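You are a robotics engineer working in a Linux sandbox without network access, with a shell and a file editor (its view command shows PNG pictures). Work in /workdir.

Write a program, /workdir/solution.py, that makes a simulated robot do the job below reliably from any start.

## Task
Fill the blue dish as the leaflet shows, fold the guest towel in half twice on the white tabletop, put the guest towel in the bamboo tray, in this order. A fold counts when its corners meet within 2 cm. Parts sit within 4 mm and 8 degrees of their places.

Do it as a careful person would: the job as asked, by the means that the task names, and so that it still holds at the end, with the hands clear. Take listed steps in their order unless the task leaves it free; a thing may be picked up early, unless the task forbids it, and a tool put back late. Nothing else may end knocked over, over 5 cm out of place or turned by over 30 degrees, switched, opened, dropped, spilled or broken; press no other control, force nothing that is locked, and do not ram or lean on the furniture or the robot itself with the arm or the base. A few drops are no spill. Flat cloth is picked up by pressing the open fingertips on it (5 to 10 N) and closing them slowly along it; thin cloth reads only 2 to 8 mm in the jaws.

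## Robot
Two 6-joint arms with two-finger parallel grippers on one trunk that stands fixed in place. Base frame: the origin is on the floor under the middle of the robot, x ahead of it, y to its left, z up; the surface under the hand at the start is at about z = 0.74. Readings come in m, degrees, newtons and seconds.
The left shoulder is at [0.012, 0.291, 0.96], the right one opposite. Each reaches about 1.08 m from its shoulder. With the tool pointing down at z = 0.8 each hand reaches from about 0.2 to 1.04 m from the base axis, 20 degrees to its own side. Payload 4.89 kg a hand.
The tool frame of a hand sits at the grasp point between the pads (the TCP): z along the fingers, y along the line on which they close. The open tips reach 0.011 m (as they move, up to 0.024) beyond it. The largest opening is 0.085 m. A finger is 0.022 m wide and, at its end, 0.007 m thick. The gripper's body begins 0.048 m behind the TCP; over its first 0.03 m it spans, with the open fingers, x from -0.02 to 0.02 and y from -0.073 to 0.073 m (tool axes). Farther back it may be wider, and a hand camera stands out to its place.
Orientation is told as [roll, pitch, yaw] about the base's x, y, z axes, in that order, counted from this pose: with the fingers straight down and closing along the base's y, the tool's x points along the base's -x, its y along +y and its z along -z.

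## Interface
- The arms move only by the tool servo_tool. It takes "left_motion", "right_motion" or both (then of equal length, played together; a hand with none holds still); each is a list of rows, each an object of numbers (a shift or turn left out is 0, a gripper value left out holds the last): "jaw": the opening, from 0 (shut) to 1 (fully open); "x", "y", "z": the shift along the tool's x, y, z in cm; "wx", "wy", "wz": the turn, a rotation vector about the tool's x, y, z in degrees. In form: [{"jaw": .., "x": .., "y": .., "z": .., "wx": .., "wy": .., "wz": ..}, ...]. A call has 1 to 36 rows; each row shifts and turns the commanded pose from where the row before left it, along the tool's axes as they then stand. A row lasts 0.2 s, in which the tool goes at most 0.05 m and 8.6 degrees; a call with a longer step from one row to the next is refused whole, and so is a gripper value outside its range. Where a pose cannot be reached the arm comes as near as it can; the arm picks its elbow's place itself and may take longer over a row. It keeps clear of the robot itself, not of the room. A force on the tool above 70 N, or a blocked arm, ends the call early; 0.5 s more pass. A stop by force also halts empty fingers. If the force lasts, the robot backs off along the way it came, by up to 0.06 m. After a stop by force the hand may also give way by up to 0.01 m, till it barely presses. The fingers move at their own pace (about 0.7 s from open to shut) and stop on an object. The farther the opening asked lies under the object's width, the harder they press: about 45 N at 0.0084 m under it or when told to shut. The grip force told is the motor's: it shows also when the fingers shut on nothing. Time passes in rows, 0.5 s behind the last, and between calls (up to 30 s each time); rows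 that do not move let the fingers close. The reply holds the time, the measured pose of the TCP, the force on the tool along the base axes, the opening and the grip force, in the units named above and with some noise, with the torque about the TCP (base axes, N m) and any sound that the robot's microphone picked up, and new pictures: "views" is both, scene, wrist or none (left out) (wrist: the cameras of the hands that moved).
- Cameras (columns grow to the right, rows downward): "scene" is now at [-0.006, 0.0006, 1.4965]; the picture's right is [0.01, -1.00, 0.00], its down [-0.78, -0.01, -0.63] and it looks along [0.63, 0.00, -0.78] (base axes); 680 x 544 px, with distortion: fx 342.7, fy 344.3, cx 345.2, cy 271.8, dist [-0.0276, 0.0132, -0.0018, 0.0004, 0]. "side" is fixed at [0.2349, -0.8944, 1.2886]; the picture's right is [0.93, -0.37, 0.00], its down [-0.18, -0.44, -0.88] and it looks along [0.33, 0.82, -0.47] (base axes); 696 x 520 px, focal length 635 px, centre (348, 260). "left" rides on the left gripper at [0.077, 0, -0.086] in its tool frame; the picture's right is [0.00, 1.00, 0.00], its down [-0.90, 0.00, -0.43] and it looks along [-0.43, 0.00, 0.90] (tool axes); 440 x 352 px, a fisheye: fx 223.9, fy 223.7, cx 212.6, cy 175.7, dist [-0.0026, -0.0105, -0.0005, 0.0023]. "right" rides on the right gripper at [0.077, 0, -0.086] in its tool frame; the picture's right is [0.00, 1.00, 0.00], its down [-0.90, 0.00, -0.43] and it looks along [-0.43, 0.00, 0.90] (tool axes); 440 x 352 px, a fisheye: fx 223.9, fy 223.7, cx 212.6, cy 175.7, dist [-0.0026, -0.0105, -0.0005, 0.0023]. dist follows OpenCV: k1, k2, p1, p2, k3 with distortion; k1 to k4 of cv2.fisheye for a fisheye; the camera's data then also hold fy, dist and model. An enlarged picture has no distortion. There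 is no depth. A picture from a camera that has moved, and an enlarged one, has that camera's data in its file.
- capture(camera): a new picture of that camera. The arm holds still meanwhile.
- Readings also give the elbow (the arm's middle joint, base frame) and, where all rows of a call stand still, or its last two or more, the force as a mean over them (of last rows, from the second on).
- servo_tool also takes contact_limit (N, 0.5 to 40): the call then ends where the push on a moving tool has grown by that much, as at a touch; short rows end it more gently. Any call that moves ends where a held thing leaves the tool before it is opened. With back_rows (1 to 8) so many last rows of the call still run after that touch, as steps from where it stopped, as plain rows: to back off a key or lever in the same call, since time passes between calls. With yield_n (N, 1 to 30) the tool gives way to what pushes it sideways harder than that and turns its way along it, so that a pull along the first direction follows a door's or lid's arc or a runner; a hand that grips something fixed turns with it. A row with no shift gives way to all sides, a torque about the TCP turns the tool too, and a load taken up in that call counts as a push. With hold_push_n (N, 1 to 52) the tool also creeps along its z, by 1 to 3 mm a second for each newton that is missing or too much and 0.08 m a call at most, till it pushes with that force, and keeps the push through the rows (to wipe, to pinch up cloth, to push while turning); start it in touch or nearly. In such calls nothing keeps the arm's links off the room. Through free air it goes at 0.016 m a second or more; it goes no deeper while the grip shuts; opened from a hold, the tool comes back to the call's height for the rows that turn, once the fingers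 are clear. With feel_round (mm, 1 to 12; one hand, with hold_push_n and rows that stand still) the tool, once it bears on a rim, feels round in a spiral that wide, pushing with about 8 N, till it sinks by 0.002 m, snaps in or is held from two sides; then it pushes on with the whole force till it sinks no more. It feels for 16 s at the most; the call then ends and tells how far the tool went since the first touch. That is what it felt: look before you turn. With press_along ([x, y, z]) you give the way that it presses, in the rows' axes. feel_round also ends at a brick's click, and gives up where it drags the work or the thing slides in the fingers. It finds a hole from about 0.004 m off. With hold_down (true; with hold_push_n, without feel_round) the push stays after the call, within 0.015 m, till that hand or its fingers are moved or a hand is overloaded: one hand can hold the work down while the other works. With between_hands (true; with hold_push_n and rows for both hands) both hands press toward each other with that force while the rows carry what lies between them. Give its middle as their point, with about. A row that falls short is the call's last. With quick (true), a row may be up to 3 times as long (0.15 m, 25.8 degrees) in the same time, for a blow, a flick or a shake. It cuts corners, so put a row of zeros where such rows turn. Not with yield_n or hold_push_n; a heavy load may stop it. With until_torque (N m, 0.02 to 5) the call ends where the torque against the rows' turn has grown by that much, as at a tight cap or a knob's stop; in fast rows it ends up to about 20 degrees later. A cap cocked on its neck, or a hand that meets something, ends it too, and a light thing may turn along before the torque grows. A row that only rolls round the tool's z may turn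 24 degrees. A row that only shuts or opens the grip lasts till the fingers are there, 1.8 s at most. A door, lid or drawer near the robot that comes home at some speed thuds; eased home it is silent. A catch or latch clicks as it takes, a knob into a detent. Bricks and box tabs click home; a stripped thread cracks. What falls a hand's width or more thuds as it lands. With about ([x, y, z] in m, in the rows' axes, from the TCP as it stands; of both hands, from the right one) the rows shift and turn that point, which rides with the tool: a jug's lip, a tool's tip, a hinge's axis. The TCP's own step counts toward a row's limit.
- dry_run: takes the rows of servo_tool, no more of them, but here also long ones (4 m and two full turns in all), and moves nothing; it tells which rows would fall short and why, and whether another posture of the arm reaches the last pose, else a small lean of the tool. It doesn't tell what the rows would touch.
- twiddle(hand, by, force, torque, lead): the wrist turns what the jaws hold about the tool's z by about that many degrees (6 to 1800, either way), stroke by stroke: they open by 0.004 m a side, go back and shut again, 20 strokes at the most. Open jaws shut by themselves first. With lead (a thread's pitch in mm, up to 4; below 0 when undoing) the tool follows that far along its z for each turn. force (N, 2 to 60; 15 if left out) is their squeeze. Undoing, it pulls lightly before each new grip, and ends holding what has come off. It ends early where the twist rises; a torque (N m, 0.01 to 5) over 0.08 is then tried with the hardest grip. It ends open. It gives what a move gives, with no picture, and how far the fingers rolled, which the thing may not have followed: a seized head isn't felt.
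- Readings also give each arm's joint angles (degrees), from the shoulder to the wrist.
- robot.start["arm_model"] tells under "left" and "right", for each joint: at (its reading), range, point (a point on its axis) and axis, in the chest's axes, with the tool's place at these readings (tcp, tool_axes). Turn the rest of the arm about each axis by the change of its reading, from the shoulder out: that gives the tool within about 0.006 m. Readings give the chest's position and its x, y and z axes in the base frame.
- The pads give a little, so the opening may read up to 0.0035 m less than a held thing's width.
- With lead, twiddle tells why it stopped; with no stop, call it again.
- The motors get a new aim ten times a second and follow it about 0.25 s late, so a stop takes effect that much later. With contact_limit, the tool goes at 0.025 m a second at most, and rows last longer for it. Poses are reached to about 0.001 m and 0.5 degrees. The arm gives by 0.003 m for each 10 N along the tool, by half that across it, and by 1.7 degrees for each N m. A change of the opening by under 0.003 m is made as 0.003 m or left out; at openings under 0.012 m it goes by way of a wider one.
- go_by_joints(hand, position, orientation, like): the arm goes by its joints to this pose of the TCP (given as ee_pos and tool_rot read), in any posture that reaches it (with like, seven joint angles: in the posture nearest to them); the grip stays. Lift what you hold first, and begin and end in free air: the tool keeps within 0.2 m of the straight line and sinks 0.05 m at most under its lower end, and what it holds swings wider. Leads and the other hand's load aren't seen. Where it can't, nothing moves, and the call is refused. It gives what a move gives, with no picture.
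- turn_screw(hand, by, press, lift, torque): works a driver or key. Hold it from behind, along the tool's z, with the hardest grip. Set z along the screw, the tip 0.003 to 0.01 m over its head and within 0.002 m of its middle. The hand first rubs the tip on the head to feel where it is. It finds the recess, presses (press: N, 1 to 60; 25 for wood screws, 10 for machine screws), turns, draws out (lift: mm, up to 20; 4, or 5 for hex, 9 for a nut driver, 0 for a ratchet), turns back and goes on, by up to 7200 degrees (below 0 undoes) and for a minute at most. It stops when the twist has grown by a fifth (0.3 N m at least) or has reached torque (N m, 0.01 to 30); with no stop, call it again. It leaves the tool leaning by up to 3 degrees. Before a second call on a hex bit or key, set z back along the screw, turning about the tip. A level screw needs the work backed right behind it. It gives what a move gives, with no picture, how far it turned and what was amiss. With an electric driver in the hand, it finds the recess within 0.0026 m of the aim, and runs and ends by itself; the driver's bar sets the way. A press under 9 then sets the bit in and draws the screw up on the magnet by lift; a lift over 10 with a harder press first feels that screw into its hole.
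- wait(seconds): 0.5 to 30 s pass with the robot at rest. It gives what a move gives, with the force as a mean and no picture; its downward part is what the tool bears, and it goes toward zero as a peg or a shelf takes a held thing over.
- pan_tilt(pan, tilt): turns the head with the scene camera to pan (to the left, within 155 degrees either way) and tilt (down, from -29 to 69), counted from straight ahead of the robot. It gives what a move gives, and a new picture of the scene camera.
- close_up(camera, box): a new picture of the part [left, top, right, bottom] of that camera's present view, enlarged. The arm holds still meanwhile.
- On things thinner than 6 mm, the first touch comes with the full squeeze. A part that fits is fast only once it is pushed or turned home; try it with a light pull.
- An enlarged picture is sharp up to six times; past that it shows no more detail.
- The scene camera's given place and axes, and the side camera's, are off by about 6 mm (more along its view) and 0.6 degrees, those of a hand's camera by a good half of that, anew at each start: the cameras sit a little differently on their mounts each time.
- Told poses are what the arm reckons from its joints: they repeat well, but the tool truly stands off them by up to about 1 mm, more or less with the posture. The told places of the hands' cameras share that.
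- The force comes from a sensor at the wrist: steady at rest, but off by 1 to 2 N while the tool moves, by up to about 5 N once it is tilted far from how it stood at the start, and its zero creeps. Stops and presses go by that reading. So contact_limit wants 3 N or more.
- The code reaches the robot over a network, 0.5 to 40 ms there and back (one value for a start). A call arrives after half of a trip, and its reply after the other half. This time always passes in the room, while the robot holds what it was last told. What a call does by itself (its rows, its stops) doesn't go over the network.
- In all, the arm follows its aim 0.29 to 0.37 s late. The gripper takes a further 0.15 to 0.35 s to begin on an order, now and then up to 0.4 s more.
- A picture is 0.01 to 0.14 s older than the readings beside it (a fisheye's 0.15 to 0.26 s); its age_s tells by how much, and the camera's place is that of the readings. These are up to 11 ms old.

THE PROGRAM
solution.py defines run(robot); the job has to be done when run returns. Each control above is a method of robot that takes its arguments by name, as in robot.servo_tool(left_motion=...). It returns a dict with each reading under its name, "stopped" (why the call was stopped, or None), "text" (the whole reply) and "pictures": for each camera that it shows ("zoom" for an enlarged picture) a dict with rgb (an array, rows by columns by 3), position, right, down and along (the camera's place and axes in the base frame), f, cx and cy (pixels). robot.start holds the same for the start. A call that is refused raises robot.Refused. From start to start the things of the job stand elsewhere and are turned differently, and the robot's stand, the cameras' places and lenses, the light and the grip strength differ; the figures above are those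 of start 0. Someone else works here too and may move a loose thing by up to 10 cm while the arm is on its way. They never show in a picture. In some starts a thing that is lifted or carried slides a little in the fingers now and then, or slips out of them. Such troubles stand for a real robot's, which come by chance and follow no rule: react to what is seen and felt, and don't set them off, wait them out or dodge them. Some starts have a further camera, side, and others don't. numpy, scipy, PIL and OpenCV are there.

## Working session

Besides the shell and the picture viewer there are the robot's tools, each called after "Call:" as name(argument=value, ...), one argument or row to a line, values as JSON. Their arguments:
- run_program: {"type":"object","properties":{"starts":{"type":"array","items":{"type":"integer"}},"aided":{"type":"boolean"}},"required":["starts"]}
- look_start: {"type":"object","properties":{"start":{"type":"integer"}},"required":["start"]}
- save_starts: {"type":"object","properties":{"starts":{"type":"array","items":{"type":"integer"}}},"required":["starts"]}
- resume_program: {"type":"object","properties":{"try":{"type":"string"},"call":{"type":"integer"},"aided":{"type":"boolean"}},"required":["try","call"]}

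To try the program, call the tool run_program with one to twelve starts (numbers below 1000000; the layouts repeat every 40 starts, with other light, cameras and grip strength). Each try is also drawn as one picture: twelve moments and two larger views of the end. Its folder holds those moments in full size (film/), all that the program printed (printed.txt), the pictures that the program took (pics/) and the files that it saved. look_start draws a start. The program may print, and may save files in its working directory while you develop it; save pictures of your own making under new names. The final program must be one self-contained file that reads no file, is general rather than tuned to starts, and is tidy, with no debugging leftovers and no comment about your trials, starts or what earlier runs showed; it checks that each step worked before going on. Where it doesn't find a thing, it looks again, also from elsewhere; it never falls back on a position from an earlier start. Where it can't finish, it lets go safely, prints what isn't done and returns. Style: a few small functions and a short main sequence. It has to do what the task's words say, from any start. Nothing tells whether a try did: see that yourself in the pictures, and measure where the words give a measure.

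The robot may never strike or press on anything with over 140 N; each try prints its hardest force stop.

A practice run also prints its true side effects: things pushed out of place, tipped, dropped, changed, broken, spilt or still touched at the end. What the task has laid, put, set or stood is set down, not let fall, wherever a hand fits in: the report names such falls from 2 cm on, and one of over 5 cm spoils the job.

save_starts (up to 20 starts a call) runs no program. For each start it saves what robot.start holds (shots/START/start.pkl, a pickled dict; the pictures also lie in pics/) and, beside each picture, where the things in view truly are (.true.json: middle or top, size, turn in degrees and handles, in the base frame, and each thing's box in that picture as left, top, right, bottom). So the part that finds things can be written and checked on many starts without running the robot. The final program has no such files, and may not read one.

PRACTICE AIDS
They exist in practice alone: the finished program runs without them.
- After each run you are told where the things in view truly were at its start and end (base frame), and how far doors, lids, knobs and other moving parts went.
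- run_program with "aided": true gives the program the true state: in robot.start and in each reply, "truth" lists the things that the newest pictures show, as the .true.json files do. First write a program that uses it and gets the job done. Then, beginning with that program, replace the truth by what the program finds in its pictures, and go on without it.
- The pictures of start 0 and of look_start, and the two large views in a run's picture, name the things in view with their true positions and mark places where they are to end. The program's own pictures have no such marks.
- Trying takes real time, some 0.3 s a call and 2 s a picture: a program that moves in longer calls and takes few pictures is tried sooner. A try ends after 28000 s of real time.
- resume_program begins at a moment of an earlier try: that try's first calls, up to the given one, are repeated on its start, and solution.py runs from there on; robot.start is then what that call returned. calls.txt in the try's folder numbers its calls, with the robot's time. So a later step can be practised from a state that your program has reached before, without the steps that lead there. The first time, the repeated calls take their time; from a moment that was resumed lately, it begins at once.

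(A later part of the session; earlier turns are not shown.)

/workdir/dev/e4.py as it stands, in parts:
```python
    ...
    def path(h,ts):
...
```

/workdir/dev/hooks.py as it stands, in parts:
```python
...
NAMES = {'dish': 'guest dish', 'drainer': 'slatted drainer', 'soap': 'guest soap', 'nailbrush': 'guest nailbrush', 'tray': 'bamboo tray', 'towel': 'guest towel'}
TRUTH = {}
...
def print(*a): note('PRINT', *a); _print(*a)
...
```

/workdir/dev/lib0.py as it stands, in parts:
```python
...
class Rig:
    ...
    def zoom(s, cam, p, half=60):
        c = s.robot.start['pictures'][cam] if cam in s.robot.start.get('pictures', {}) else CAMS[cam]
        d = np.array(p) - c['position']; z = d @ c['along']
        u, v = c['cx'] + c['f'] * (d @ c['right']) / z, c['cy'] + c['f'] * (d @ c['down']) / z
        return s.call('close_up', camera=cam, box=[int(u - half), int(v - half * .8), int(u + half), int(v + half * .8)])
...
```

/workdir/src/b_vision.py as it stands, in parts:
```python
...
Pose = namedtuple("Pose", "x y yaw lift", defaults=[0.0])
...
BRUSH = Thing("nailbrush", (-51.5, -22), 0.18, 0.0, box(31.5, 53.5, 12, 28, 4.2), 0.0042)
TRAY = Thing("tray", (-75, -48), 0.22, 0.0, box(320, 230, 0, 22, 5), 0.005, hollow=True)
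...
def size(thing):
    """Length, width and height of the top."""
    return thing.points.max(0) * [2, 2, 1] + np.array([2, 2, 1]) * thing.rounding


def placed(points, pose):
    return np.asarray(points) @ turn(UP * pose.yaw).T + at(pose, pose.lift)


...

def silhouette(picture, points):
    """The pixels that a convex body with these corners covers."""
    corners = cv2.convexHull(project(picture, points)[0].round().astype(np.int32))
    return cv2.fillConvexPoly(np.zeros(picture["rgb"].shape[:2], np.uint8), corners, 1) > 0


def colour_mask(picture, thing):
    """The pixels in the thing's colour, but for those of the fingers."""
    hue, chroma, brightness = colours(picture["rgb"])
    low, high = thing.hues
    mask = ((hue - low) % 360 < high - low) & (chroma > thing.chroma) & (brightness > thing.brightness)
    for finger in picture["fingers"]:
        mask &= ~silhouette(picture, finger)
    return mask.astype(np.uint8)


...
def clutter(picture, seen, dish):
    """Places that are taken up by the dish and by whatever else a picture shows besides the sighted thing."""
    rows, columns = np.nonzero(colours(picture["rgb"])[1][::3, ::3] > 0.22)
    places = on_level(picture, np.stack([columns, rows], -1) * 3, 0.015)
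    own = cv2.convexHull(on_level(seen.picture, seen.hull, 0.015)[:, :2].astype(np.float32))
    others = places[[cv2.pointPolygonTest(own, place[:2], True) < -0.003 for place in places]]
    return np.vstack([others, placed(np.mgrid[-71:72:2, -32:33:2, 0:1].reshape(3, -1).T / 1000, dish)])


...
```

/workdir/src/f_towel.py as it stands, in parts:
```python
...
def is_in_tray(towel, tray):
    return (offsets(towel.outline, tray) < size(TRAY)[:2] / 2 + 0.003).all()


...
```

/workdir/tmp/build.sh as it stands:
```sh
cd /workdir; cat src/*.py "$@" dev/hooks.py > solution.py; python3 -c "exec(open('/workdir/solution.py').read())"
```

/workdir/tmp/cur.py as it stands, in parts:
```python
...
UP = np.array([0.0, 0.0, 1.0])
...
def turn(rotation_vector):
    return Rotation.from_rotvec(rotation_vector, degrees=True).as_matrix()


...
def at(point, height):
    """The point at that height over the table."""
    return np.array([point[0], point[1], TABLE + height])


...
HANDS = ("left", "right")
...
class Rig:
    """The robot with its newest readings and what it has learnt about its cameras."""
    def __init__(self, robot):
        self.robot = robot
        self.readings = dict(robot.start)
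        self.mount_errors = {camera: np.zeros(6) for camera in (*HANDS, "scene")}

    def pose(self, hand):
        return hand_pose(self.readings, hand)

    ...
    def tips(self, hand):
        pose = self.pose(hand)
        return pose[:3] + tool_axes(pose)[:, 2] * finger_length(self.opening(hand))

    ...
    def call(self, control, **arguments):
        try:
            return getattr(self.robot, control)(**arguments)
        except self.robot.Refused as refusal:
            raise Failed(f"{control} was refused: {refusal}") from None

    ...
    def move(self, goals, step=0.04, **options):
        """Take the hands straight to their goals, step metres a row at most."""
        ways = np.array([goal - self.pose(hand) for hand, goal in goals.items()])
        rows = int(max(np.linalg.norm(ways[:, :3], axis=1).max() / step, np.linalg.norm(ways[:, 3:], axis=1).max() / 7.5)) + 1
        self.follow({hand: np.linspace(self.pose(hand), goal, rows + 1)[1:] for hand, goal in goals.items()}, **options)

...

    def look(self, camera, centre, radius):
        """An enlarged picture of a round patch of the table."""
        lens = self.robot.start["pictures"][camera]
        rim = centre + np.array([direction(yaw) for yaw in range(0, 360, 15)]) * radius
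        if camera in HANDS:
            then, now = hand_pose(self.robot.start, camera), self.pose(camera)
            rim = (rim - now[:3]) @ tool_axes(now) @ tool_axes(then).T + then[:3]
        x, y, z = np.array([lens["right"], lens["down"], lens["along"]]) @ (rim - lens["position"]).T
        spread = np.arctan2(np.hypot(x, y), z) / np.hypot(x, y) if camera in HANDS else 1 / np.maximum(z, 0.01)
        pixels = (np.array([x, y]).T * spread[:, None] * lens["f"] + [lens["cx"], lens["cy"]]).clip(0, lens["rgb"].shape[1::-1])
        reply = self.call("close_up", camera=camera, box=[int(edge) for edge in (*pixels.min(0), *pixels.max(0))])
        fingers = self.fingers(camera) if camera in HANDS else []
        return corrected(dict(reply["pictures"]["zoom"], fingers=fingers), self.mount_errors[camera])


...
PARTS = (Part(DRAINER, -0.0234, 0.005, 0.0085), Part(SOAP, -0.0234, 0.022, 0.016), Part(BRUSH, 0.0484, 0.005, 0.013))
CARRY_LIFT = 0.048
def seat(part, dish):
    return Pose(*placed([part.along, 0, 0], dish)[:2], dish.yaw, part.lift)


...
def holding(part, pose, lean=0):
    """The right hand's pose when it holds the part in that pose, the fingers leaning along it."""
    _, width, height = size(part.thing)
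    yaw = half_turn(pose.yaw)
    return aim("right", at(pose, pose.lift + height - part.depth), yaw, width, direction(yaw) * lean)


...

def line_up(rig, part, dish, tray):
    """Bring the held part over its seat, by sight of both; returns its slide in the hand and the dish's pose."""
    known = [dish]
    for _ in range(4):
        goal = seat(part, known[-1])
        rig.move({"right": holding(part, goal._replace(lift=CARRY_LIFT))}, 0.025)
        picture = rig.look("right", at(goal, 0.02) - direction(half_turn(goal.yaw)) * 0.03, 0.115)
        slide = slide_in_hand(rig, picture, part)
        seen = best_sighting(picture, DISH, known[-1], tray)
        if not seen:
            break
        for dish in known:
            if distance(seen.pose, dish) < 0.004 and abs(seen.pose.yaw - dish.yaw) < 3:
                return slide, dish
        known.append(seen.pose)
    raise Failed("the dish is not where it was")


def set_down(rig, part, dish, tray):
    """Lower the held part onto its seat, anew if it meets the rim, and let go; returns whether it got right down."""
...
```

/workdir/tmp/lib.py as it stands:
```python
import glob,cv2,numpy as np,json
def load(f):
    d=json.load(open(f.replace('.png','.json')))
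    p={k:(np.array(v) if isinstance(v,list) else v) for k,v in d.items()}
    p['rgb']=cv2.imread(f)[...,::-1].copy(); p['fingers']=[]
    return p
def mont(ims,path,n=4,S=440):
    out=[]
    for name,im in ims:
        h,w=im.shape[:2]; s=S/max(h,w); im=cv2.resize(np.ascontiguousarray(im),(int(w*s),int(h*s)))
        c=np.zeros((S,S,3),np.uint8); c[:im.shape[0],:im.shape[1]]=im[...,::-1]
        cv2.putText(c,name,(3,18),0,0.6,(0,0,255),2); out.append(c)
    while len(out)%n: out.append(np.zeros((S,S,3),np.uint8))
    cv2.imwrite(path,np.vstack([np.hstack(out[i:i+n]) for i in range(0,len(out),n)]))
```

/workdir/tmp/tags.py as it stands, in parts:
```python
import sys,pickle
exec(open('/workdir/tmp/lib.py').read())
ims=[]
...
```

View /workdir/tmp/b.png

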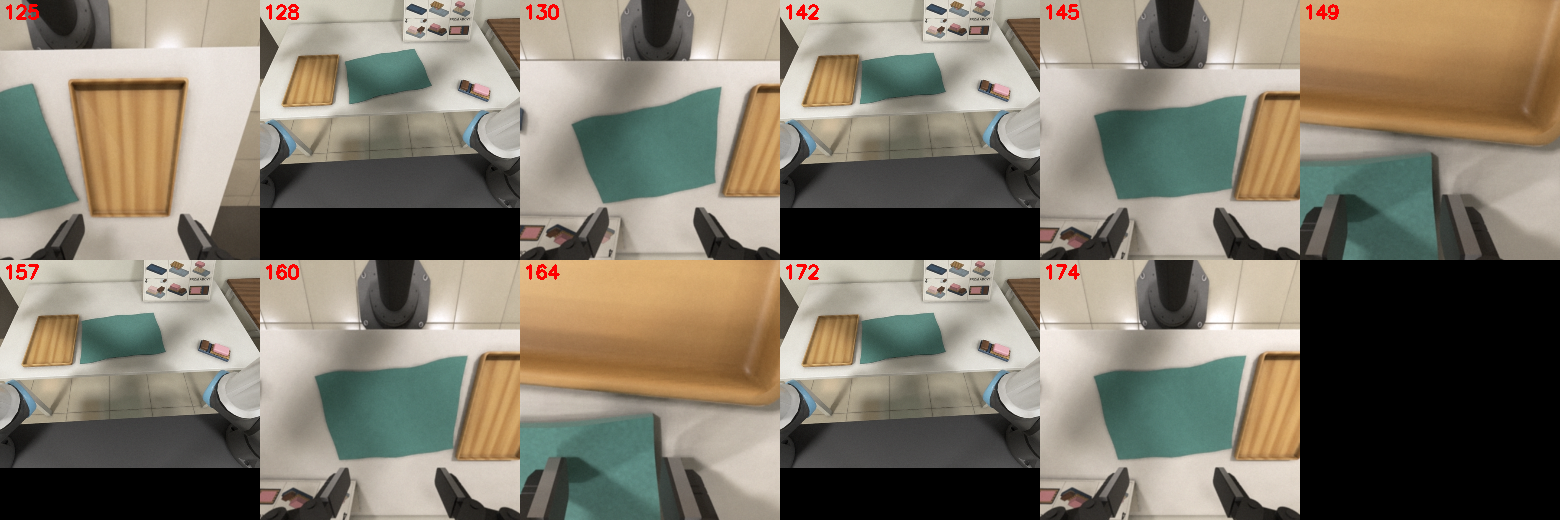

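View /workdir/tmp/a.png

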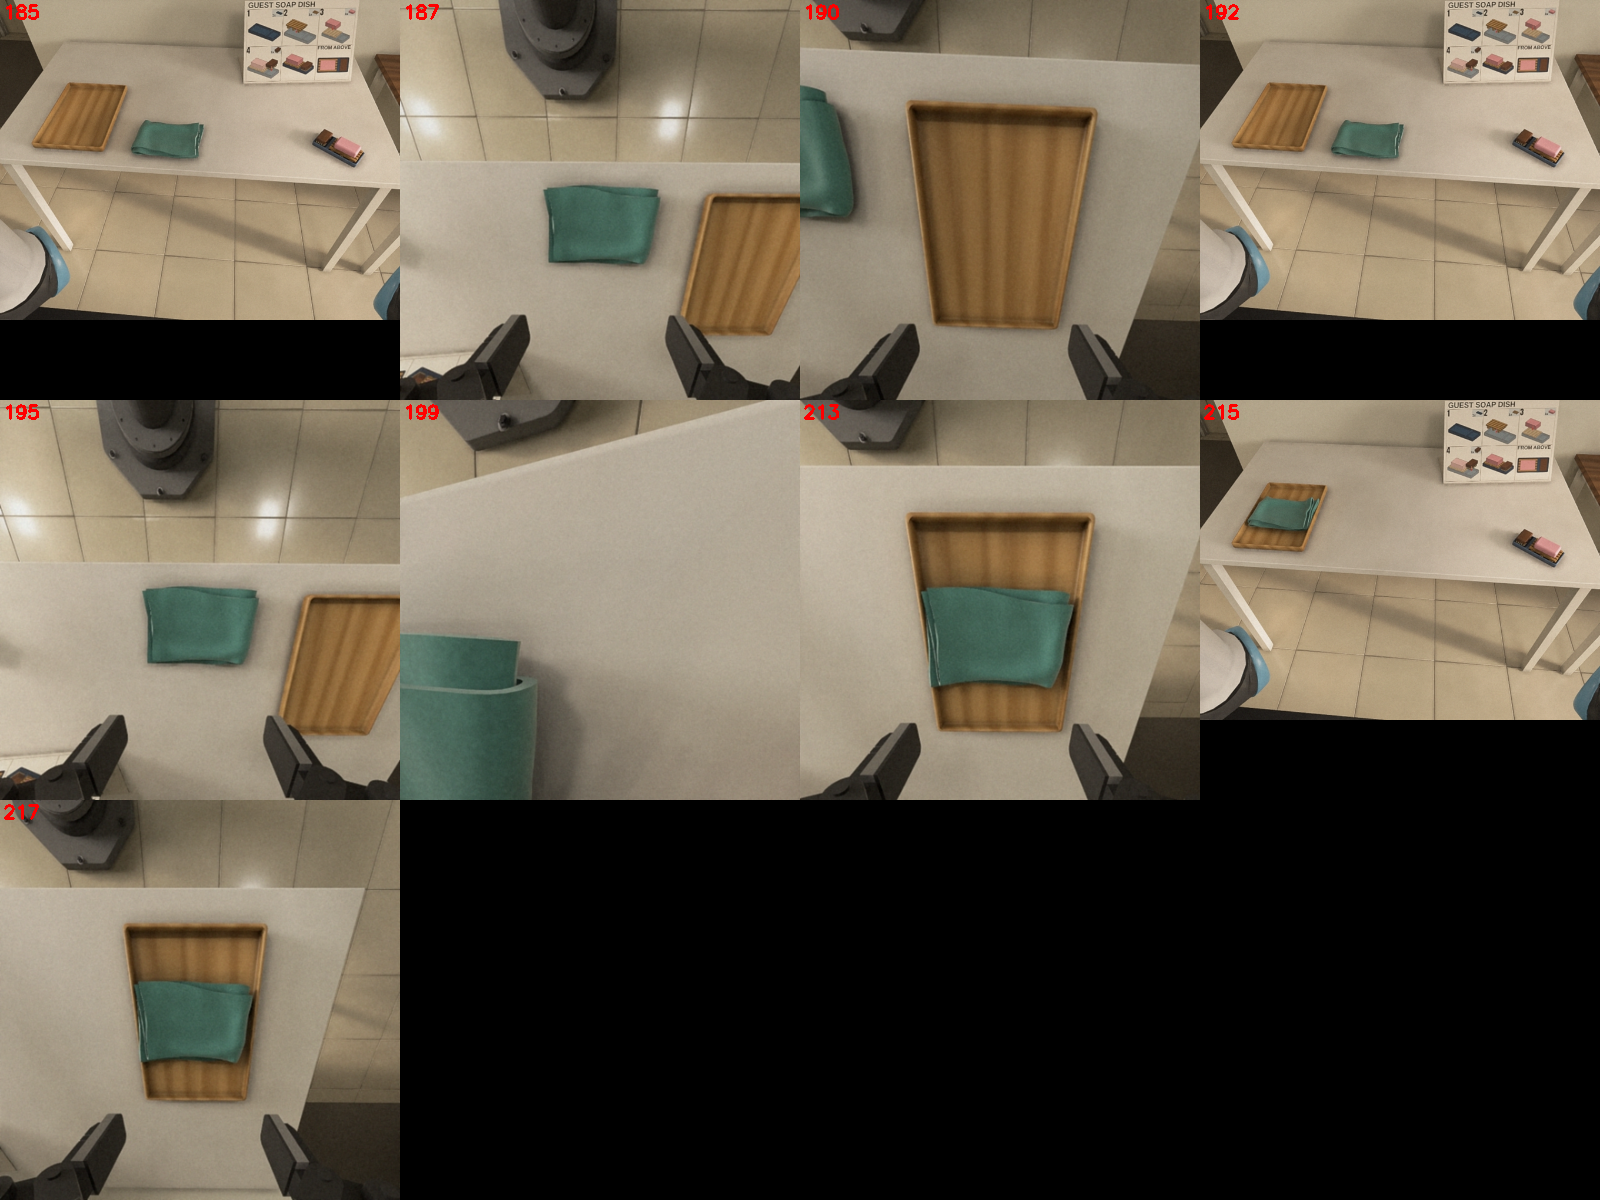

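```bash
cd /workdir; grep -n -A8 "^def colours" good/solution_031.py; cat runs/048_start527/pics/149_zoom.json; cat > tmp/white.py <<'E'
import sys; sys.path.insert(0,'tmp')
from lib import *
import pickle
out={}
for d in sorted(glob.glob('runs/03[12]_*')+glob.glob('runs/04[278]_*')):
    L=[]
    for f in sorted(glob.glob(d+'/pics/*zoom.png')):
        p=load(f); logs=np.log(cv2.GaussianBlur(p['rgb'].astype(np.float32),(0,0),1.2)+4)[::4,::4].reshape(-1,3)
        def w(key,q):
            s=logs[key>=np.percentile(key,q)]; return [np.median(s[:,0]-s[:,1]),np.median(s[:,2]-s[:,1]),np.median(s[:,1])]
        L.append((f,p['position'],w(logs[:,1],60),w(logs.min(1),60),w(logs.min(1),75),w(logs.min(1),85),p.get('camera')))
    out[d]=L
pickle.dump(out,open('tmp/white.pkl','wb'))
E
time python3 tmp/white.py
```

```text
114:def colours(rgb):
115-    """Hue, chroma and brightness of each pixel against the white of the table."""
116-    logs = np.log(cv2.GaussianBlur(rgb.astype(np.float32), (0, 0), 1.2) + 4)
117-    pale = (np.abs(logs[..., [0, 2]] - logs[..., [1]] - [0.04, -0.08]) < [0.13, 0.17]).all(-1)
118-    whites = logs[pale] if pale.any() else logs.reshape(-1, 3)
119-    whites = whites[whites[:, 1] >= np.median(whites[:, 1])]
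120-    red, blue = (logs[..., k] - logs[..., 1] - np.median(whites[:, k] - whites[:, 1]) for k in (0, 2))
121-    return np.degrees(np.arctan2(blue, red)), np.hypot(red, blue), np.exp(logs.max(-1) - np.median(whites[:, 1]))
122-
{"position": [0.6792, 0.2551, 0.8547], "right": [0.9941, 0.1085, 0.0013], "down": [0.0972, -0.8967, 0.4318], "along": [0.048, -0.4291, -0.902], "f": 514.0, "cx": 156.6, "cy": 260.7, "age_s": 0.177}
real	0m44.535s
user	0m37.048s
sys	0m1.848s
```

```bash
cd /workdir; cat > tmp/white2.py <<'E'
import pickle,numpy as np
np.set_printoptions(precision=3,suppress=True,linewidth=200)
out=pickle.load(open('tmp/white.pkl','rb'))
rows=[];bad=[]
for d,L in out.items():
    cams={}
    seen_left=False
    for e in L:
        pos=e[1]
        cam='scene' if pos[2]>1.4 else None
        if cam is None:
            # right until the tray calibration, then by side
            cam='hand'
        cams.setdefault(cam,[]).append(e)
    H=cams['hand']
    # first picture of the left camera: first hand picture with y>0.2
    k=next((i for i,e in enumerate(H) if e[1][1]>0.25),len(H))
    groups={'scene':cams['scene'],'right':H[:k],'left':[e for e in H[k:] if not (e[1][2]<0.9 and e[1][1]<H[k][1][1]-0.35 ) and not(e[1][2]<1.0 and e[1][1]<H[k][1][1]-0.45)]}
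    for cam,G in groups.items():
        if not G: continue
        W=np.array([[e[j] for j in (2,3,4,5)] for e in G])
        ref=np.median(W[:,1,:2],0)
        dev=np.linalg.norm(W[:,:,:2]-ref,axis=2)
        for e,x in zip(G,dev):
            rows.append((cam,*x))
            if x.max()>0.09: bad.append((e[0],cam,x))
for cam in('scene','right','left'):
    X=np.array([r[1:] for r in rows if r[0]==cam]); print(cam,len(X)); print(np.percentile(X,[50,90,99,100],axis=0))
for b in bad: print(*b)
E
python3 tmp/white2.py | cut -c1-120 | head -90
```

```text
scene 638
[[0.002 0.001 0.009 0.014]
 [0.016 0.009 0.016 0.025]
 [0.033 0.02  0.039 0.061]
 [0.035 0.03  0.043 0.065]]
right 1348
[[0.003 0.003 0.006 0.008]
 [0.024 0.024 0.022 0.024]
 [0.055 0.055 0.058 0.071]
 [0.233 0.178 0.302 0.238]]
left 831
[[0.006 0.006 0.008 0.013]
 [0.022 0.021 0.022 0.025]
 [0.05  0.037 0.035 0.039]
 [0.329 0.044 0.049 0.076]]
runs/042_start257/pics/017_zoom.png right [0.071 0.071 0.091 0.104]
runs/047_start240/pics/064_zoom.png right [0.071 0.071 0.094 0.109]
runs/048_start520/pics/012_zoom.png right [0.071 0.071 0.093 0.096]
runs/048_start520/pics/076_zoom.png right [0.084 0.084 0.099 0.108]
runs/048_start520/pics/143_zoom.png right [0.062 0.062 0.091 0.103]
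runs/048_start527/pics/149_zoom.png left [0.327 0.037 0.016 0.008]
runs/048_start527/pics/164_zoom.png left [0.323 0.035 0.014 0.008]
runs/048_start527/pics/179_zoom.png left [0.318 0.03  0.014 0.008]
runs/048_start527/pics/193_zoom.png left [0.306 0.025 0.014 0.009]
runs/048_start527/pics/208_zoom.png left [0.324 0.034 0.015 0.008]
runs/048_start527/pics/222_zoom.png left [0.329 0.037 0.016 0.009]
runs/048_start527/pics/237_zoom.png left [0.312 0.028 0.014 0.008]
runs/048_start527/pics/251_zoom.png left [0.311 0.027 0.013 0.008]
runs/048_start529/pics/213_zoom.png right [0.233 0.178 0.302 0.238]
```

```bash
cd /workdir; python3 - <<'E'
s=open('src/b_vision.py').read()
i=s.index('def colours('); j=s.index('def silhouette(')
s=s[:i]+'''def log_colours(rgb):
    return np.log(cv2.GaussianBlur(rgb.astype(np.float32), (0, 0), 1.2) + 4)


def white_in(rgb):
    """The colour of a picture's paler part, which as a rule is the table: red against green, green, blue against green."""
    logs = log_colours(rgb).reshape(-1, 3)
    pale = logs[logs.min(1) >= np.percentile(logs.min(1), 60)]
    return np.median(pale - pale[:, [1]] * [1, 0, 1], 0)


def colours(picture):
    """Hue, chroma and brightness of each pixel against the white of the table."""
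    logs, white = log_colours(picture["rgb"]), picture["white"]
    red, blue = (logs[..., k] - logs[..., 1] - white[k] for k in (0, 2))
    return np.degrees(np.arctan2(blue, red)), np.hypot(red, blue), np.exp(logs.max(-1) - white[1])


'''+s[j:]
s=s.replace('colours(picture["rgb"])\n    low','colours(picture)\n    low').replace('np.nonzero(colours(picture["rgb"])','np.nonzero(colours(picture)')
open('src/b_vision.py','w').write(s)

s=open('src/c_rig.py').read()
s=s.replace('''for camera in (*HANDS, "scene")}
''','''for camera in (*HANDS, "scene")}
        self.whites = {camera: [] for camera in (*HANDS, "scene")}
''')
s=s.replace('''    def look(self, camera''','''    def white(self, camera, rgb):
        """The table's white in a picture or, if that shows too little of the table, as the camera mostly sees it."""
        white = white_in(rgb)
        self.whites[camera].append(white)
        usual = np.median(self.whites[camera], 0)
        return white if np.abs(white - usual)[::2].max() < 0.1 else usual

    def look(self, camera''')
s=s.replace('''        reply = self.call("close_up", camera=camera, box=[int(edge) for edge in (*pixels.min(0), *pixels.max(0))])
''','''        picture = self.call("close_up", camera=camera, box=[int(edge) for edge in (*pixels.min(0), *pixels.max(0))])["pictures"]["zoom"]
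''')
s=s.replace('dict(reply["pictures"]["zoom"], fingers=fingers)','dict(picture, fingers=fingers, white=self.white(camera, picture["rgb"]))')
open('src/c_rig.py','w').write(s)

s=open('src/e_dish.py').read()
s=s.replace('''def line_up(rig''','''def carry(rig, part, dish):
    """Bring the held part over its seat. The nailbrush goes round the soap, which stands nearly as high as it is carried."""
    along, across, _ = (rig.tips("right") - at(dish, 0)) @ turn(UP * dish.yaw)
    beside, stops = np.copysign(0.07, across), []
    if part.thing is BRUSH and along < part.along - 0.01:
        stops += [(along, beside, 0)] if abs(across) < abs(beside) else []
        stops += [(part.along, beside, 0)]
    for x, y, _ in placed(stops + [(part.along, 0, 0)], dish):
        rig.move({"right": holding(part, Pose(x, y, dish.yaw, CARRY_LIFT))}, 0.025)


def line_up(rig''')
s=s.replace('''    """Bring the held part over its seat, by sight of both; returns its slide in the hand and the dish's pose."""''','''    """Line the held part up with its seat, by sight of both; returns its slide in the hand and the dish's pose."""''')
s=s.replace('''        goal = seat(part, known[-1])
        rig.move({"right": holding(part, goal._replace(lift=CARRY_LIFT))}, 0.025)
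''','''        carry(rig, part, known[-1])
        goal = seat(part, known[-1])
''')
open('src/e_dish.py','w').write(s)
s=open('src/f_towel.py').read()
s=s.replace('size(TRAY)[:2] / 2 + 0.003','size(TRAY)[:2] / 2 + 0.008')
open('src/f_towel.py','w').write(s)
s=open('tmp/lib.py').read()
print(s[:10])
E
grep -n "colours(" src/*.py; cat src/*.py > tmp/cur.py; python3 tmp/cur.py; ls runs/048_start529/pics/*zoom.png | grep -n 145_; grep close_up runs/048_start529/calls.txt | sed -n '30,34p'; head -3 runs/048_start529/calls.txt; cat dev/m_ruck.py
```

```text
import glo
src/b_vision.py:59:def log_colours(rgb):
src/b_vision.py:65:    logs = log_colours(rgb).reshape(-1, 3)
src/b_vision.py:70:def colours(picture):
src/b_vision.py:72:    logs, white = log_colours(picture["rgb"]), picture["white"]
src/b_vision.py:85:    hue, chroma, brightness = colours(picture)
src/b_vision.py:164:    rows, columns = np.nonzero(colours(picture)[1][::3, ::3] > 0.22)
32:runs/048_start529/pics/145_zoom.png
111 204.5 s close_up
113 207.1 s close_up
120 224.3 s close_up
122 226.3 s close_up
124 228.7 s close_up
1 3.7 s servo_tool
2 3.7 s close_up
3 4.9 s servo_tool
def show(rig, tray, tag):
    towel = view_towel(rig, tray)
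    values = {}
    for side in (1, -1):
        values[side] = ruck(rig, towel, side)
        PICS.append(dict(n=SPY.n, pic=LAST[0], thing=None, tag=f'{tag} {side} {values[side]:.3f}', guess=None))
    note('RUCK', tag, '%.3f %.3f' % (values[1], values[-1]))
    return towel, values
LAST = [None]
_look = Rig.look
def look(self, *a):
    LAST[0] = _look(self, *a); return LAST[0]
Rig.look = look
def main(robot):
    robot.start = dict(robot.start, pictures={c: robot.capture(camera=c)['pictures'][c] for c in ('left', 'right', 'scene', 'side')})
    rig = Rig(robot)
    try:
        tray = survey(rig, TRAY)
        tray = calibrate(rig, "left", TRAY, tray, tray)
        towel, v = show(rig, tray, 'before')
        for k in range(2):
            for side in (1, -1):
                smooth_corner(rig, towel, side)
            towel, v = show(rig, tray, f'after{k}')
        second_fold(rig, towel)
        put_in_tray(rig, tray)
    except Failed as e: print('END', e)
    rig.let_go(HANDS); rig.park()
```

```bash
cd /workdir; sed -i "s/p\['fingers'\]=\[\]/p['fingers']=[]/" tmp/lib.py; cat > dev/m_carry.py <<'E'
def main(robot):
    robot.start = dict(robot.start, pictures={c: robot.capture(camera=c)['pictures'][c] for c in ('left', 'right', 'scene')})
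    rig = Rig(robot)
    def tell(tag):
        robot.capture(camera='right'); robot.capture(camera='scene')
        print(tag, 'tips', rig.tips('right'), [(n, TRUTH[NAMES[n]].get('centre'), TRUTH[NAMES[n]].get('foot_top_z'), TRUTH[NAMES[n]].get('tilt')) for n in ('nailbrush', 'soap', 'dish')])
    tray = Pose(0.73, 0.435, 0); dish = Pose(0.768, -0.255, 26)
    tell('lifted')
    _m = rig.move
    def m(*a, **k): _m(*a, **k); tell('moved')
    rig.move = m
    carry(rig, PARTS[2], dish)
    rig.move = _m
    print(set_down(rig, PARTS[2], dish, tray))
    tell('end')
E
sh tmp/build.sh dev/m_carry.py
```

```text
(no output)
```

Call:
resume_program(
  try="048_start529",
  call=118,
  aided=true,
)

```text
start 529: the program ran to its end; ended at 244 s after 25 calls; force stops 0; side effects: none; picture: runs/049_start529/film.png
truly, at the start (base frame, m): guest dish middle [0.768, -0.255, 0.748], turned 26.0 degrees; slatted drainer middle [0.802, -0.456, 0.748], turned -32.0 degrees; guest soap middle [0.91, -0.379, 0.751], turned 59.0 degrees; guest nailbrush middle [0.567, -0.32, 0.754], turned -26.0 degrees; guest towel middle [0.771, 0.079, 0.743], its own corners [[0.597, 0.273, 0.743], [0.662, -0.143, 0.743], [0.937, -0.111, 0.743], [0.871, 0.305, 0.743]], 100% lying open; white tabletop top [0.87, 0.05, 0.74], turned -90.0 degrees; bamboo tray top [0.73, 0.435, 0.745], turned -90.0 degrees; bamboo tray middle [0.73, 0.435, 0.751], turned -90.0 degrees
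truly, at the end (base frame, m): guest dish middle [0.768, -0.255, 0.748], turned 26.0 degrees; slatted drainer middle [0.747, -0.266, 0.753], turned 26.0 degrees; guest soap middle [0.748, -0.265, 0.773], turned 26.0 degrees; guest nailbrush middle [0.815, -0.236, 0.759], turned 22.0 degrees; guest towel middle [0.771, 0.079, 0.743], its own corners [[0.597, 0.273, 0.743], [0.662, -0.143, 0.743], [0.937, -0.111, 0.743], [0.871, 0.305, 0.743]], 100% lying open; white tabletop top [0.87, 0.05, 0.74], turned -90.0 degrees; bamboo tray top [0.73, 0.435, 0.745], turned -90.0 degrees; leaflet middle [1.08, -0.254, 0.873], turned -88.0 degrees
lifted tips [ 0.568 -0.32   0.802] [('nailbrush', [0.567, -0.32, 0.802], [0.788, 0.816], 0), ('soap', [0.748, -0.265, 0.773], [0.762, 0.784], 0), ('dish', [0.768, -0.255, 0.748], [0.74, 0.756], 0)]
moved tips [ 0.55  -0.284  0.803] [('nailbrush', [0.55, -0.283, 0.798], [0.784, 0.812], 0), ('soap', [0.748, -0.265, 0.773], [0.762, 0.784], 0), ('dish', [0.768, -0.255, 0.748], [0.74, 0.756], 0)]
moved tips [ 0.78  -0.171  0.803] [('nailbrush', [0.78, -0.171, 0.798], [0.784, 0.812], 1), ('soap', [0.748, -0.265, 0.773], [0.762, 0.784], 0), ('dish', [0.768, -0.255, 0.748], [0.74, 0.756], 0)]
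moved tips [ 0.811 -0.235  0.803] [('nailbrush', [0.811, -0.235, 0.798], [0.784, 0.812], 0), ('soap', [0.748, -0.265, 0.773], [0.762, 0.784], 0), ('dish', [0.768, -0.255, 0.748], [0.74, 0.756], 0)]
True
end tips [ 0.814 -0.235  0.819] [('nailbrush', [0.815, -0.236, 0.759], [0.745, 0.773], 0), ('soap', [0.748, -0.265, 0.773], [0.762, 0.784], 0), ('dish', [0.768, -0.255, 0.748], [0.74, 0.756], 0)]
```

```bash
cd /workdir; cat src/*.py > solution.py; cp solution.py good/solution_050.py
```

```text
(no output)
```

Call:
run_program(
  starts=[525,527,529,532,533,534,535,536,537,538,539,540],
)

```text
start 525: the program ran to its end; ended at 392 s after 194 calls; force stops 0; side effects: none; picture: runs/050_start525/film.png
truly, at the start (base frame, m): guest dish middle [0.687, -0.36, 0.748], turned 52.0 degrees; slatted drainer middle [0.771, -0.196, 0.748], turned -167.0 degrees; guest soap middle [0.945, -0.158, 0.751], turned 134.0 degrees; guest nailbrush middle [0.806, -0.352, 0.754], turned 5.0 degrees; guest towel middle [0.782, 0.11, 0.743], its own corners [[0.627, 0.319, 0.743], [0.655, -0.101, 0.743], [0.931, -0.094, 0.743], [0.903, 0.326, 0.743]], 100% lying open; white tabletop top [0.92, 0.1, 0.74], turned -90.0 degrees; bamboo tray top [0.78, 0.485, 0.745], turned -90.0 degrees
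truly, at the end (base frame, m): guest dish middle [0.687, -0.36, 0.748], turned 52.0 degrees; slatted drainer middle [0.674, -0.38, 0.753], turned -128.0 degrees; guest soap middle [0.675, -0.378, 0.773], turned -128.0 degrees; guest nailbrush middle [0.718, -0.322, 0.759], turned 52.0 degrees; guest towel middle [0.773, 0.49, 0.758], its own corners [[0.699, 0.398, 0.768], [0.708, 0.394, 0.748], [0.706, 0.395, 0.754], [0.705, 0.39, 0.759]], 27% lying open; white tabletop top [0.92, 0.1, 0.74], turned -90.0 degrees; bamboo tray top [0.78, 0.485, 0.745], turned -90.0 degrees

start 527: the program ran to its end; ended at 371 s after 190 calls; force stops 0; side effects: none; picture: runs/050_start527/film.png
truly, at the start (base frame, m): guest dish middle [0.464, -0.47, 0.748], turned 60.0 degrees; slatted drainer middle [0.708, -0.415, 0.748], turned -84.0 degrees; guest soap middle [0.608, -0.32, 0.751], turned 71.0 degrees; guest nailbrush middle [0.587, -0.438, 0.754], turned 52.0 degrees; guest towel middle [0.606, -0.043, 0.743], its own corners [[0.422, 0.142, 0.743], [0.509, -0.27, 0.743], [0.781, -0.224, 0.743], [0.694, 0.188, 0.743]], 100% lying open; white tabletop top [0.72, -0.05, 0.74], turned -90.0 degrees; bamboo tray top [0.58, 0.335, 0.745], turned -90.0 degrees; leaflet middle [0.939, -0.375, 0.873], turned -91.0 degrees
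truly, at the end (base frame, m): guest dish middle [0.464, -0.47, 0.748], turned 60.0 degrees; slatted drainer middle [0.452, -0.49, 0.753], turned 60.0 degrees; guest soap middle [0.452, -0.49, 0.773], turned 59.0 degrees; guest nailbrush middle [0.488, -0.429, 0.759], turned 60.0 degrees; guest towel middle [0.574, 0.343, 0.758], its own corners [[0.5, 0.252, 0.768], [0.507, 0.247, 0.748], [0.504, 0.247, 0.754], [0.507, 0.243, 0.759]], 26% lying open; white tabletop top [0.72, -0.05, 0.74], turned -90.0 degrees; bamboo tray top [0.58, 0.335, 0.745], turned -90.0 degrees

start 529: the program ran to its end; ended at 389 s after 192 calls; force stops 0; side effects: none; picture: runs/050_start529/film.png
truly, at the start (base frame, m): guest dish middle [0.768, -0.255, 0.748], turned 26.0 degrees; slatted drainer middle [0.802, -0.456, 0.748], turned -32.0 degrees; guest soap middle [0.91, -0.379, 0.751], turned 59.0 degrees; guest nailbrush middle [0.567, -0.32, 0.754], turned -26.0 degrees; guest towel middle [0.771, 0.079, 0.743], its own corners [[0.597, 0.273, 0.743], [0.662, -0.143, 0.743], [0.937, -0.111, 0.743], [0.871, 0.305, 0.743]], 100% lying open; white tabletop top [0.87, 0.05, 0.74], turned -90.0 degrees; bamboo tray top [0.73, 0.435, 0.745], turned -90.0 degrees; bamboo tray middle [0.73, 0.435, 0.751], turned -90.0 degrees
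truly, at the end (base frame, m): guest dish middle [0.768, -0.255, 0.748], turned 26.0 degrees; slatted drainer middle [0.747, -0.265, 0.753], turned 25.0 degrees; guest soap middle [0.748, -0.265, 0.773], turned 26.0 degrees; guest nailbrush middle [0.814, -0.232, 0.759], turned 26.0 degrees; guest towel middle [0.728, 0.444, 0.758], its own corners [[0.668, 0.345, 0.768], [0.67, 0.343, 0.748], [0.669, 0.343, 0.754], [0.673, 0.339, 0.758]], 26% lying open; white tabletop top [0.87, 0.05, 0.74], turned -90.0 degrees; bamboo tray top [0.73, 0.435, 0.745], turned -90.0 degrees

start 532: the program ran to its end; ended at 412 s after 219 calls; force stops 0; side effects: none; picture: runs/050_start532/film.png
truly, at the start (base frame, m): guest dish middle [0.701, -0.345, 0.748], turned -17.0 degrees; slatted drainer middle [0.502, -0.425, 0.748], turned 14.0 degrees; guest soap middle [0.663, -0.508, 0.751], turned -158.0 degrees; guest nailbrush middle [0.517, -0.338, 0.754], turned -36.0 degrees; guest towel middle [0.616, -0.02, 0.743], its own corners [[0.443, 0.174, 0.743], [0.506, -0.242, 0.743], [0.781, -0.21, 0.743], [0.717, 0.205, 0.743]], 100% lying open; white tabletop top [0.77, 0.0, 0.74], turned -90.0 degrees; bamboo tray top [0.63, 0.385, 0.745], turned -90.0 degrees; bamboo tray middle [0.63, 0.385, 0.751], turned -90.0 degrees
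truly, at the end (base frame, m): guest dish middle [0.701, -0.345, 0.748], turned -17.0 degrees; slatted drainer middle [0.68, -0.34, 0.753], turned -17.0 degrees; guest soap middle [0.679, -0.339, 0.773], turned 163.0 degrees; guest nailbrush middle [0.747, -0.361, 0.759], turned -17.0 degrees; guest towel middle [0.62, 0.387, 0.757], its own corners [[0.546, 0.294, 0.768], [0.551, 0.296, 0.748], [0.547, 0.296, 0.754], [0.549, 0.286, 0.759]], 27% lying open; white tabletop top [0.77, 0.0, 0.74], turned -90.0 degrees; bamboo tray top [0.63, 0.385, 0.745], turned -90.0 degrees
Trying again: stopped in row 6 (right hand): the held thing left the tool; the commanded pose is now the measured one
Trying again: stopped in row 6 (right hand): the held thing left the tool; the commanded pose is now the measured one

start 533: the program ran to its end; ended at 373 s after 197 calls; force stops 0; side effects: none; picture: runs/050_start533/film.png
truly, at the start (base frame, m): guest dish middle [0.636, -0.3, 0.748], turned -95.0 degrees; slatted drainer middle [0.735, -0.171, 0.748], turned 65.0 degrees; guest soap middle [0.88, -0.298, 0.751], turned -53.0 degrees; guest nailbrush middle [0.743, -0.269, 0.754], turned 45.0 degrees; guest towel middle [0.739, 0.126, 0.743], its own corners [[0.567, 0.322, 0.743], [0.628, -0.095, 0.743], [0.903, -0.066, 0.743], [0.841, 0.351, 0.743]], 100% lying open; white tabletop top [0.87, 0.1, 0.74], turned -90.0 degrees; bamboo tray top [0.73, 0.485, 0.745], turned -90.0 degrees; bamboo tray middle [0.73, 0.485, 0.751], turned -90.0 degrees
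truly, at the end (base frame, m): guest dish middle [0.637, -0.3, 0.748], turned -95.0 degrees; slatted drainer middle [0.639, -0.277, 0.753], turned 85.0 degrees; guest soap middle [0.641, -0.276, 0.773], turned 85.0 degrees; guest nailbrush middle [0.633, -0.349, 0.759], turned 85.0 degrees; guest towel middle [0.724, 0.492, 0.758], its own corners [[0.655, 0.397, 0.768], [0.659, 0.395, 0.748], [0.658, 0.394, 0.754], [0.658, 0.391, 0.759]], 26% lying open; white tabletop top [0.87, 0.1, 0.74], turned -90.0 degrees; bamboo tray top [0.73, 0.485, 0.745], turned -90.0 degrees

start 534: the program ran to its end; ended at 380 s after 197 calls; force stops 0; side effects: none; picture: runs/050_start534/film.png
truly, at the start (base frame, m): guest dish middle [0.56, -0.2, 0.748], turned 136.0 degrees; slatted drainer middle [0.761, -0.373, 0.748], turned 45.0 degrees; guest soap middle [0.71, -0.241, 0.751], turned -133.0 degrees; guest nailbrush middle [0.827, -0.266, 0.754], turned 76.0 degrees; guest towel middle [0.72, 0.102, 0.743], its own corners [[0.56, 0.307, 0.743], [0.597, -0.112, 0.743], [0.873, -0.099, 0.743], [0.836, 0.32, 0.743]], 100% lying open; white tabletop top [0.82, 0.1, 0.74], turned -90.0 degrees; bamboo tray top [0.68, 0.485, 0.745], turned -90.0 degrees; leaflet middle [1.006, -0.226, 0.873], turned -94.0 degrees; bamboo tray middle [0.68, 0.485, 0.751], turned -90.0 degrees
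truly, at the end (base frame, m): guest dish middle [0.56, -0.2, 0.748], turned 136.0 degrees; slatted drainer middle [0.577, -0.216, 0.753], turned -45.0 degrees; guest soap middle [0.577, -0.216, 0.773], turned 136.0 degrees; guest nailbrush middle [0.524, -0.166, 0.759], turned -44.0 degrees; guest towel middle [0.673, 0.491, 0.758], its own corners [[0.601, 0.398, 0.768], [0.608, 0.395, 0.748], [0.605, 0.396, 0.754], [0.604, 0.39, 0.759]], 26% lying open; white tabletop top [0.82, 0.1, 0.74], turned -90.0 degrees; bamboo tray top [0.68, 0.485, 0.745], turned -90.0 degrees

start 535: the program ran to its end; ended at 380 s after 201 calls; force stops 0; side effects: none; picture: runs/050_start535/film.png
truly, at the start (base frame, m): guest dish middle [0.646, -0.45, 0.748], turned -179.0 degrees; slatted drainer middle [0.766, -0.224, 0.748], turned -4.0 degrees; guest soap middle [0.881, -0.267, 0.751], turned 133.0 degrees; guest nailbrush middle [0.731, -0.356, 0.754], turned 159.0 degrees; guest towel middle [0.771, 0.071, 0.743], its own corners [[0.588, 0.257, 0.743], [0.672, -0.156, 0.743], [0.945, -0.111, 0.743], [0.861, 0.301, 0.743]], 100% lying open; white tabletop top [0.87, 0.05, 0.74], turned -90.0 degrees; bamboo tray top [0.73, 0.435, 0.745], turned -90.0 degrees
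truly, at the end (base frame, m): guest dish middle [0.646, -0.45, 0.748], turned -179.0 degrees; slatted drainer middle [0.669, -0.451, 0.753], turned 1.0 degrees; guest soap middle [0.669, -0.451, 0.773], turned -180.0 degrees; guest nailbrush middle [0.597, -0.451, 0.759], turned -180.0 degrees; guest towel middle [0.723, 0.43, 0.758], its own corners [[0.654, 0.34, 0.77], [0.658, 0.33, 0.748], [0.657, 0.331, 0.754], [0.658, 0.33, 0.76]], 26% lying open; white tabletop top [0.87, 0.05, 0.74], turned -90.0 degrees; bamboo tray top [0.73, 0.435, 0.745], turned -90.0 degrees

start 536: the program ran to its end; ended at 371 s after 198 calls; force stops 0; side effects: none; picture: runs/050_start536/film.png
truly, at the start (base frame, m): guest dish middle [0.642, -0.332, 0.748], turned -51.0 degrees; slatted drainer middle [0.789, -0.394, 0.748], turned 176.0 degrees; guest soap middle [0.772, -0.268, 0.751], turned -9.0 degrees; guest nailbrush middle [0.767, -0.531, 0.754], turned -136.0 degrees; guest towel middle [0.725, 0.019, 0.743], its own corners [[0.576, 0.232, 0.743], [0.592, -0.189, 0.743], [0.868, -0.189, 0.743], [0.852, 0.231, 0.743]], 100% lying open; white tabletop top [0.82, 0.0, 0.74], turned -90.0 degrees; bamboo tray top [0.68, 0.385, 0.745], turned -90.0 degrees; bamboo tray middle [0.68, 0.385, 0.751], turned -90.0 degrees; leaflet middle [1.034, -0.235, 0.873], turned -87.0 degrees
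truly, at the end (base frame, m): guest dish middle [0.642, -0.332, 0.748], turned -51.0 degrees; slatted drainer middle [0.628, -0.314, 0.753], turned 129.0 degrees; guest soap middle [0.629, -0.314, 0.773], turned -51.0 degrees; guest nailbrush middle [0.674, -0.37, 0.759], turned 129.0 degrees; guest towel middle [0.676, 0.393, 0.758], its own corners [[0.61, 0.296, 0.768], [0.613, 0.294, 0.748], [0.612, 0.292, 0.754], [0.616, 0.289, 0.759]], 26% lying open; white tabletop top [0.82, 0.0, 0.74], turned -90.0 degrees; bamboo tray top [0.68, 0.385, 0.745], turned -90.0 degrees

start 537: the program ran to its end; ended at 401 s after 215 calls; force stops 0; side effects: none; picture: runs/050_start537/film.png
truly, at the start (base frame, m): guest dish middle [0.599, -0.381, 0.748], turned -113.0 degrees; slatted drainer middle [0.72, -0.582, 0.748], turned -141.0 degrees; guest soap middle [0.803, -0.395, 0.751], turned -117.0 degrees; guest nailbrush middle [0.695, -0.359, 0.754], turned -7.0 degrees; guest towel middle [0.7, -0.026, 0.743], its own corners [[0.525, 0.167, 0.743], [0.592, -0.249, 0.743], [0.867, -0.215, 0.743], [0.799, 0.2, 0.743]], 100% lying open; white tabletop top [0.82, -0.05, 0.74], turned -90.0 degrees; bamboo tray top [0.68, 0.335, 0.745], turned -90.0 degrees; bamboo tray middle [0.68, 0.335, 0.751], turned -90.0 degrees
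truly, at the end (base frame, m): guest dish middle [0.599, -0.381, 0.748], turned -113.0 degrees; slatted drainer middle [0.608, -0.359, 0.753], turned -113.0 degrees; guest soap middle [0.608, -0.36, 0.773], turned -113.0 degrees; guest nailbrush middle [0.58, -0.426, 0.759], turned 67.0 degrees; guest towel middle [0.672, 0.341, 0.758], its own corners [[0.598, 0.25, 0.768], [0.607, 0.245, 0.748], [0.603, 0.245, 0.754], [0.603, 0.241, 0.759]], 26% lying open; white tabletop top [0.82, -0.05, 0.74], turned -90.0 degrees; bamboo tray top [0.68, 0.335, 0.745], turned -90.0 degrees
Trying again: the drainer is not in the fingers

start 538: the program ran to its end; ended at 409 s after 213 calls; force stops 0; side effects: none; picture: runs/050_start538/film.png
truly, at the start (base frame, m): guest dish middle [0.7, -0.393, 0.748], turned 67.0 degrees; slatted drainer middle [0.909, -0.248, 0.748], turned -4.0 degrees; guest soap middle [0.807, -0.438, 0.751], turned -107.0 degrees; guest nailbrush middle [0.807, -0.344, 0.754], turned -66.0 degrees; guest towel middle [0.739, -0.001, 0.743], its own corners [[0.572, 0.198, 0.743], [0.625, -0.22, 0.743], [0.9, -0.196, 0.743], [0.847, 0.222, 0.743]], 100% lying open; white tabletop top [0.87, 0.0, 0.74], turned -90.0 degrees; bamboo tray top [0.73, 0.385, 0.745], turned -90.0 degrees; bamboo tray middle [0.73, 0.385, 0.751], turned -90.0 degrees
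truly, at the end (base frame, m): guest dish middle [0.7, -0.393, 0.748], turned 67.0 degrees; slatted drainer middle [0.691, -0.413, 0.753], turned 68.0 degrees; guest soap middle [0.691, -0.415, 0.773], turned -113.0 degrees; guest nailbrush middle [0.718, -0.348, 0.759], turned 68.0 degrees; guest towel middle [0.723, 0.39, 0.757], its own corners [[0.652, 0.297, 0.768], [0.656, 0.294, 0.748], [0.654, 0.294, 0.754], [0.656, 0.289, 0.76]], 26% lying open; white tabletop top [0.87, 0.0, 0.74], turned -90.0 degrees; bamboo tray top [0.73, 0.385, 0.745], turned -90.0 degrees
Trying again: the soap is not in the fingers

start 539: the program ran to its end; ended at 415 s after 220 calls; force stops 0; side effects: none; picture: runs/050_start539/film.png
truly, at the start (base frame, m): guest dish middle [0.5, -0.29, 0.748], turned -86.0 degrees; slatted drainer middle [0.64, -0.217, 0.748], turned -99.0 degrees; guest soap middle [0.562, -0.429, 0.751], turned 141.0 degrees; guest nailbrush middle [0.702, -0.311, 0.754], turned -29.0 degrees; guest towel middle [0.631, 0.061, 0.743], its own corners [[0.489, 0.279, 0.743], [0.491, -0.142, 0.743], [0.767, -0.152, 0.743], [0.765, 0.269, 0.743]], 100% lying open; white tabletop top [0.72, 0.05, 0.74], turned -90.0 degrees; bamboo tray top [0.58, 0.435, 0.745], turned -90.0 degrees; bamboo tray middle [0.58, 0.435, 0.751], turned -90.0 degrees
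truly, at the end (base frame, m): guest dish middle [0.5, -0.29, 0.748], turned -86.0 degrees; slatted drainer middle [0.499, -0.268, 0.753], turned 94.0 degrees; guest soap middle [0.498, -0.266, 0.773], turned 94.0 degrees; guest nailbrush middle [0.504, -0.339, 0.759], turned -85.0 degrees; guest towel middle [0.577, 0.437, 0.757], its own corners [[0.509, 0.337, 0.769], [0.516, 0.34, 0.748], [0.513, 0.339, 0.754], [0.517, 0.331, 0.758]], 28% lying open; white tabletop top [0.72, 0.05, 0.74], turned -90.0 degrees; bamboo tray top [0.58, 0.435, 0.745], turned -90.0 degrees; bamboo tray middle [0.58, 0.435, 0.751], turned -90.0 degrees
Trying again: the drainer is not in the fingers

start 540: the program ran to its end; ended at 386 s after 197 calls; force stops 0; side effects: none; picture: runs/050_start540/film.png
truly, at the start (base frame, m): guest dish middle [0.523, -0.353, 0.748], turned 94.0 degrees; slatted drainer middle [0.748, -0.249, 0.748], turned -115.0 degrees; guest soap middle [0.625, -0.346, 0.751], turned -142.0 degrees; guest nailbrush middle [0.761, -0.408, 0.754], turned -47.0 degrees; guest towel middle [0.671, 0.061, 0.743], its own corners [[0.516, 0.27, 0.743], [0.544, -0.15, 0.743], [0.82, -0.143, 0.743], [0.792, 0.277, 0.743]], 100% lying open; white tabletop top [0.82, 0.05, 0.74], turned -90.0 degrees; bamboo tray top [0.68, 0.435, 0.745], turned -90.0 degrees
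truly, at the end (base frame, m): guest dish middle [0.523, -0.353, 0.748], turned 94.0 degrees; slatted drainer middle [0.524, -0.377, 0.753], turned 94.0 degrees; guest soap middle [0.522, -0.376, 0.773], turned 94.0 degrees; guest nailbrush middle [0.52, -0.306, 0.759], turned -87.0 degrees; guest towel middle [0.674, 0.44, 0.758], its own corners [[0.603, 0.347, 0.768], [0.609, 0.343, 0.748], [0.606, 0.342, 0.754], [0.609, 0.339, 0.759]], 26% lying open; white tabletop top [0.82, 0.05, 0.74], turned -90.0 degrees; bamboo tray top [0.68, 0.435, 0.745], turned -90.0 degrees
```

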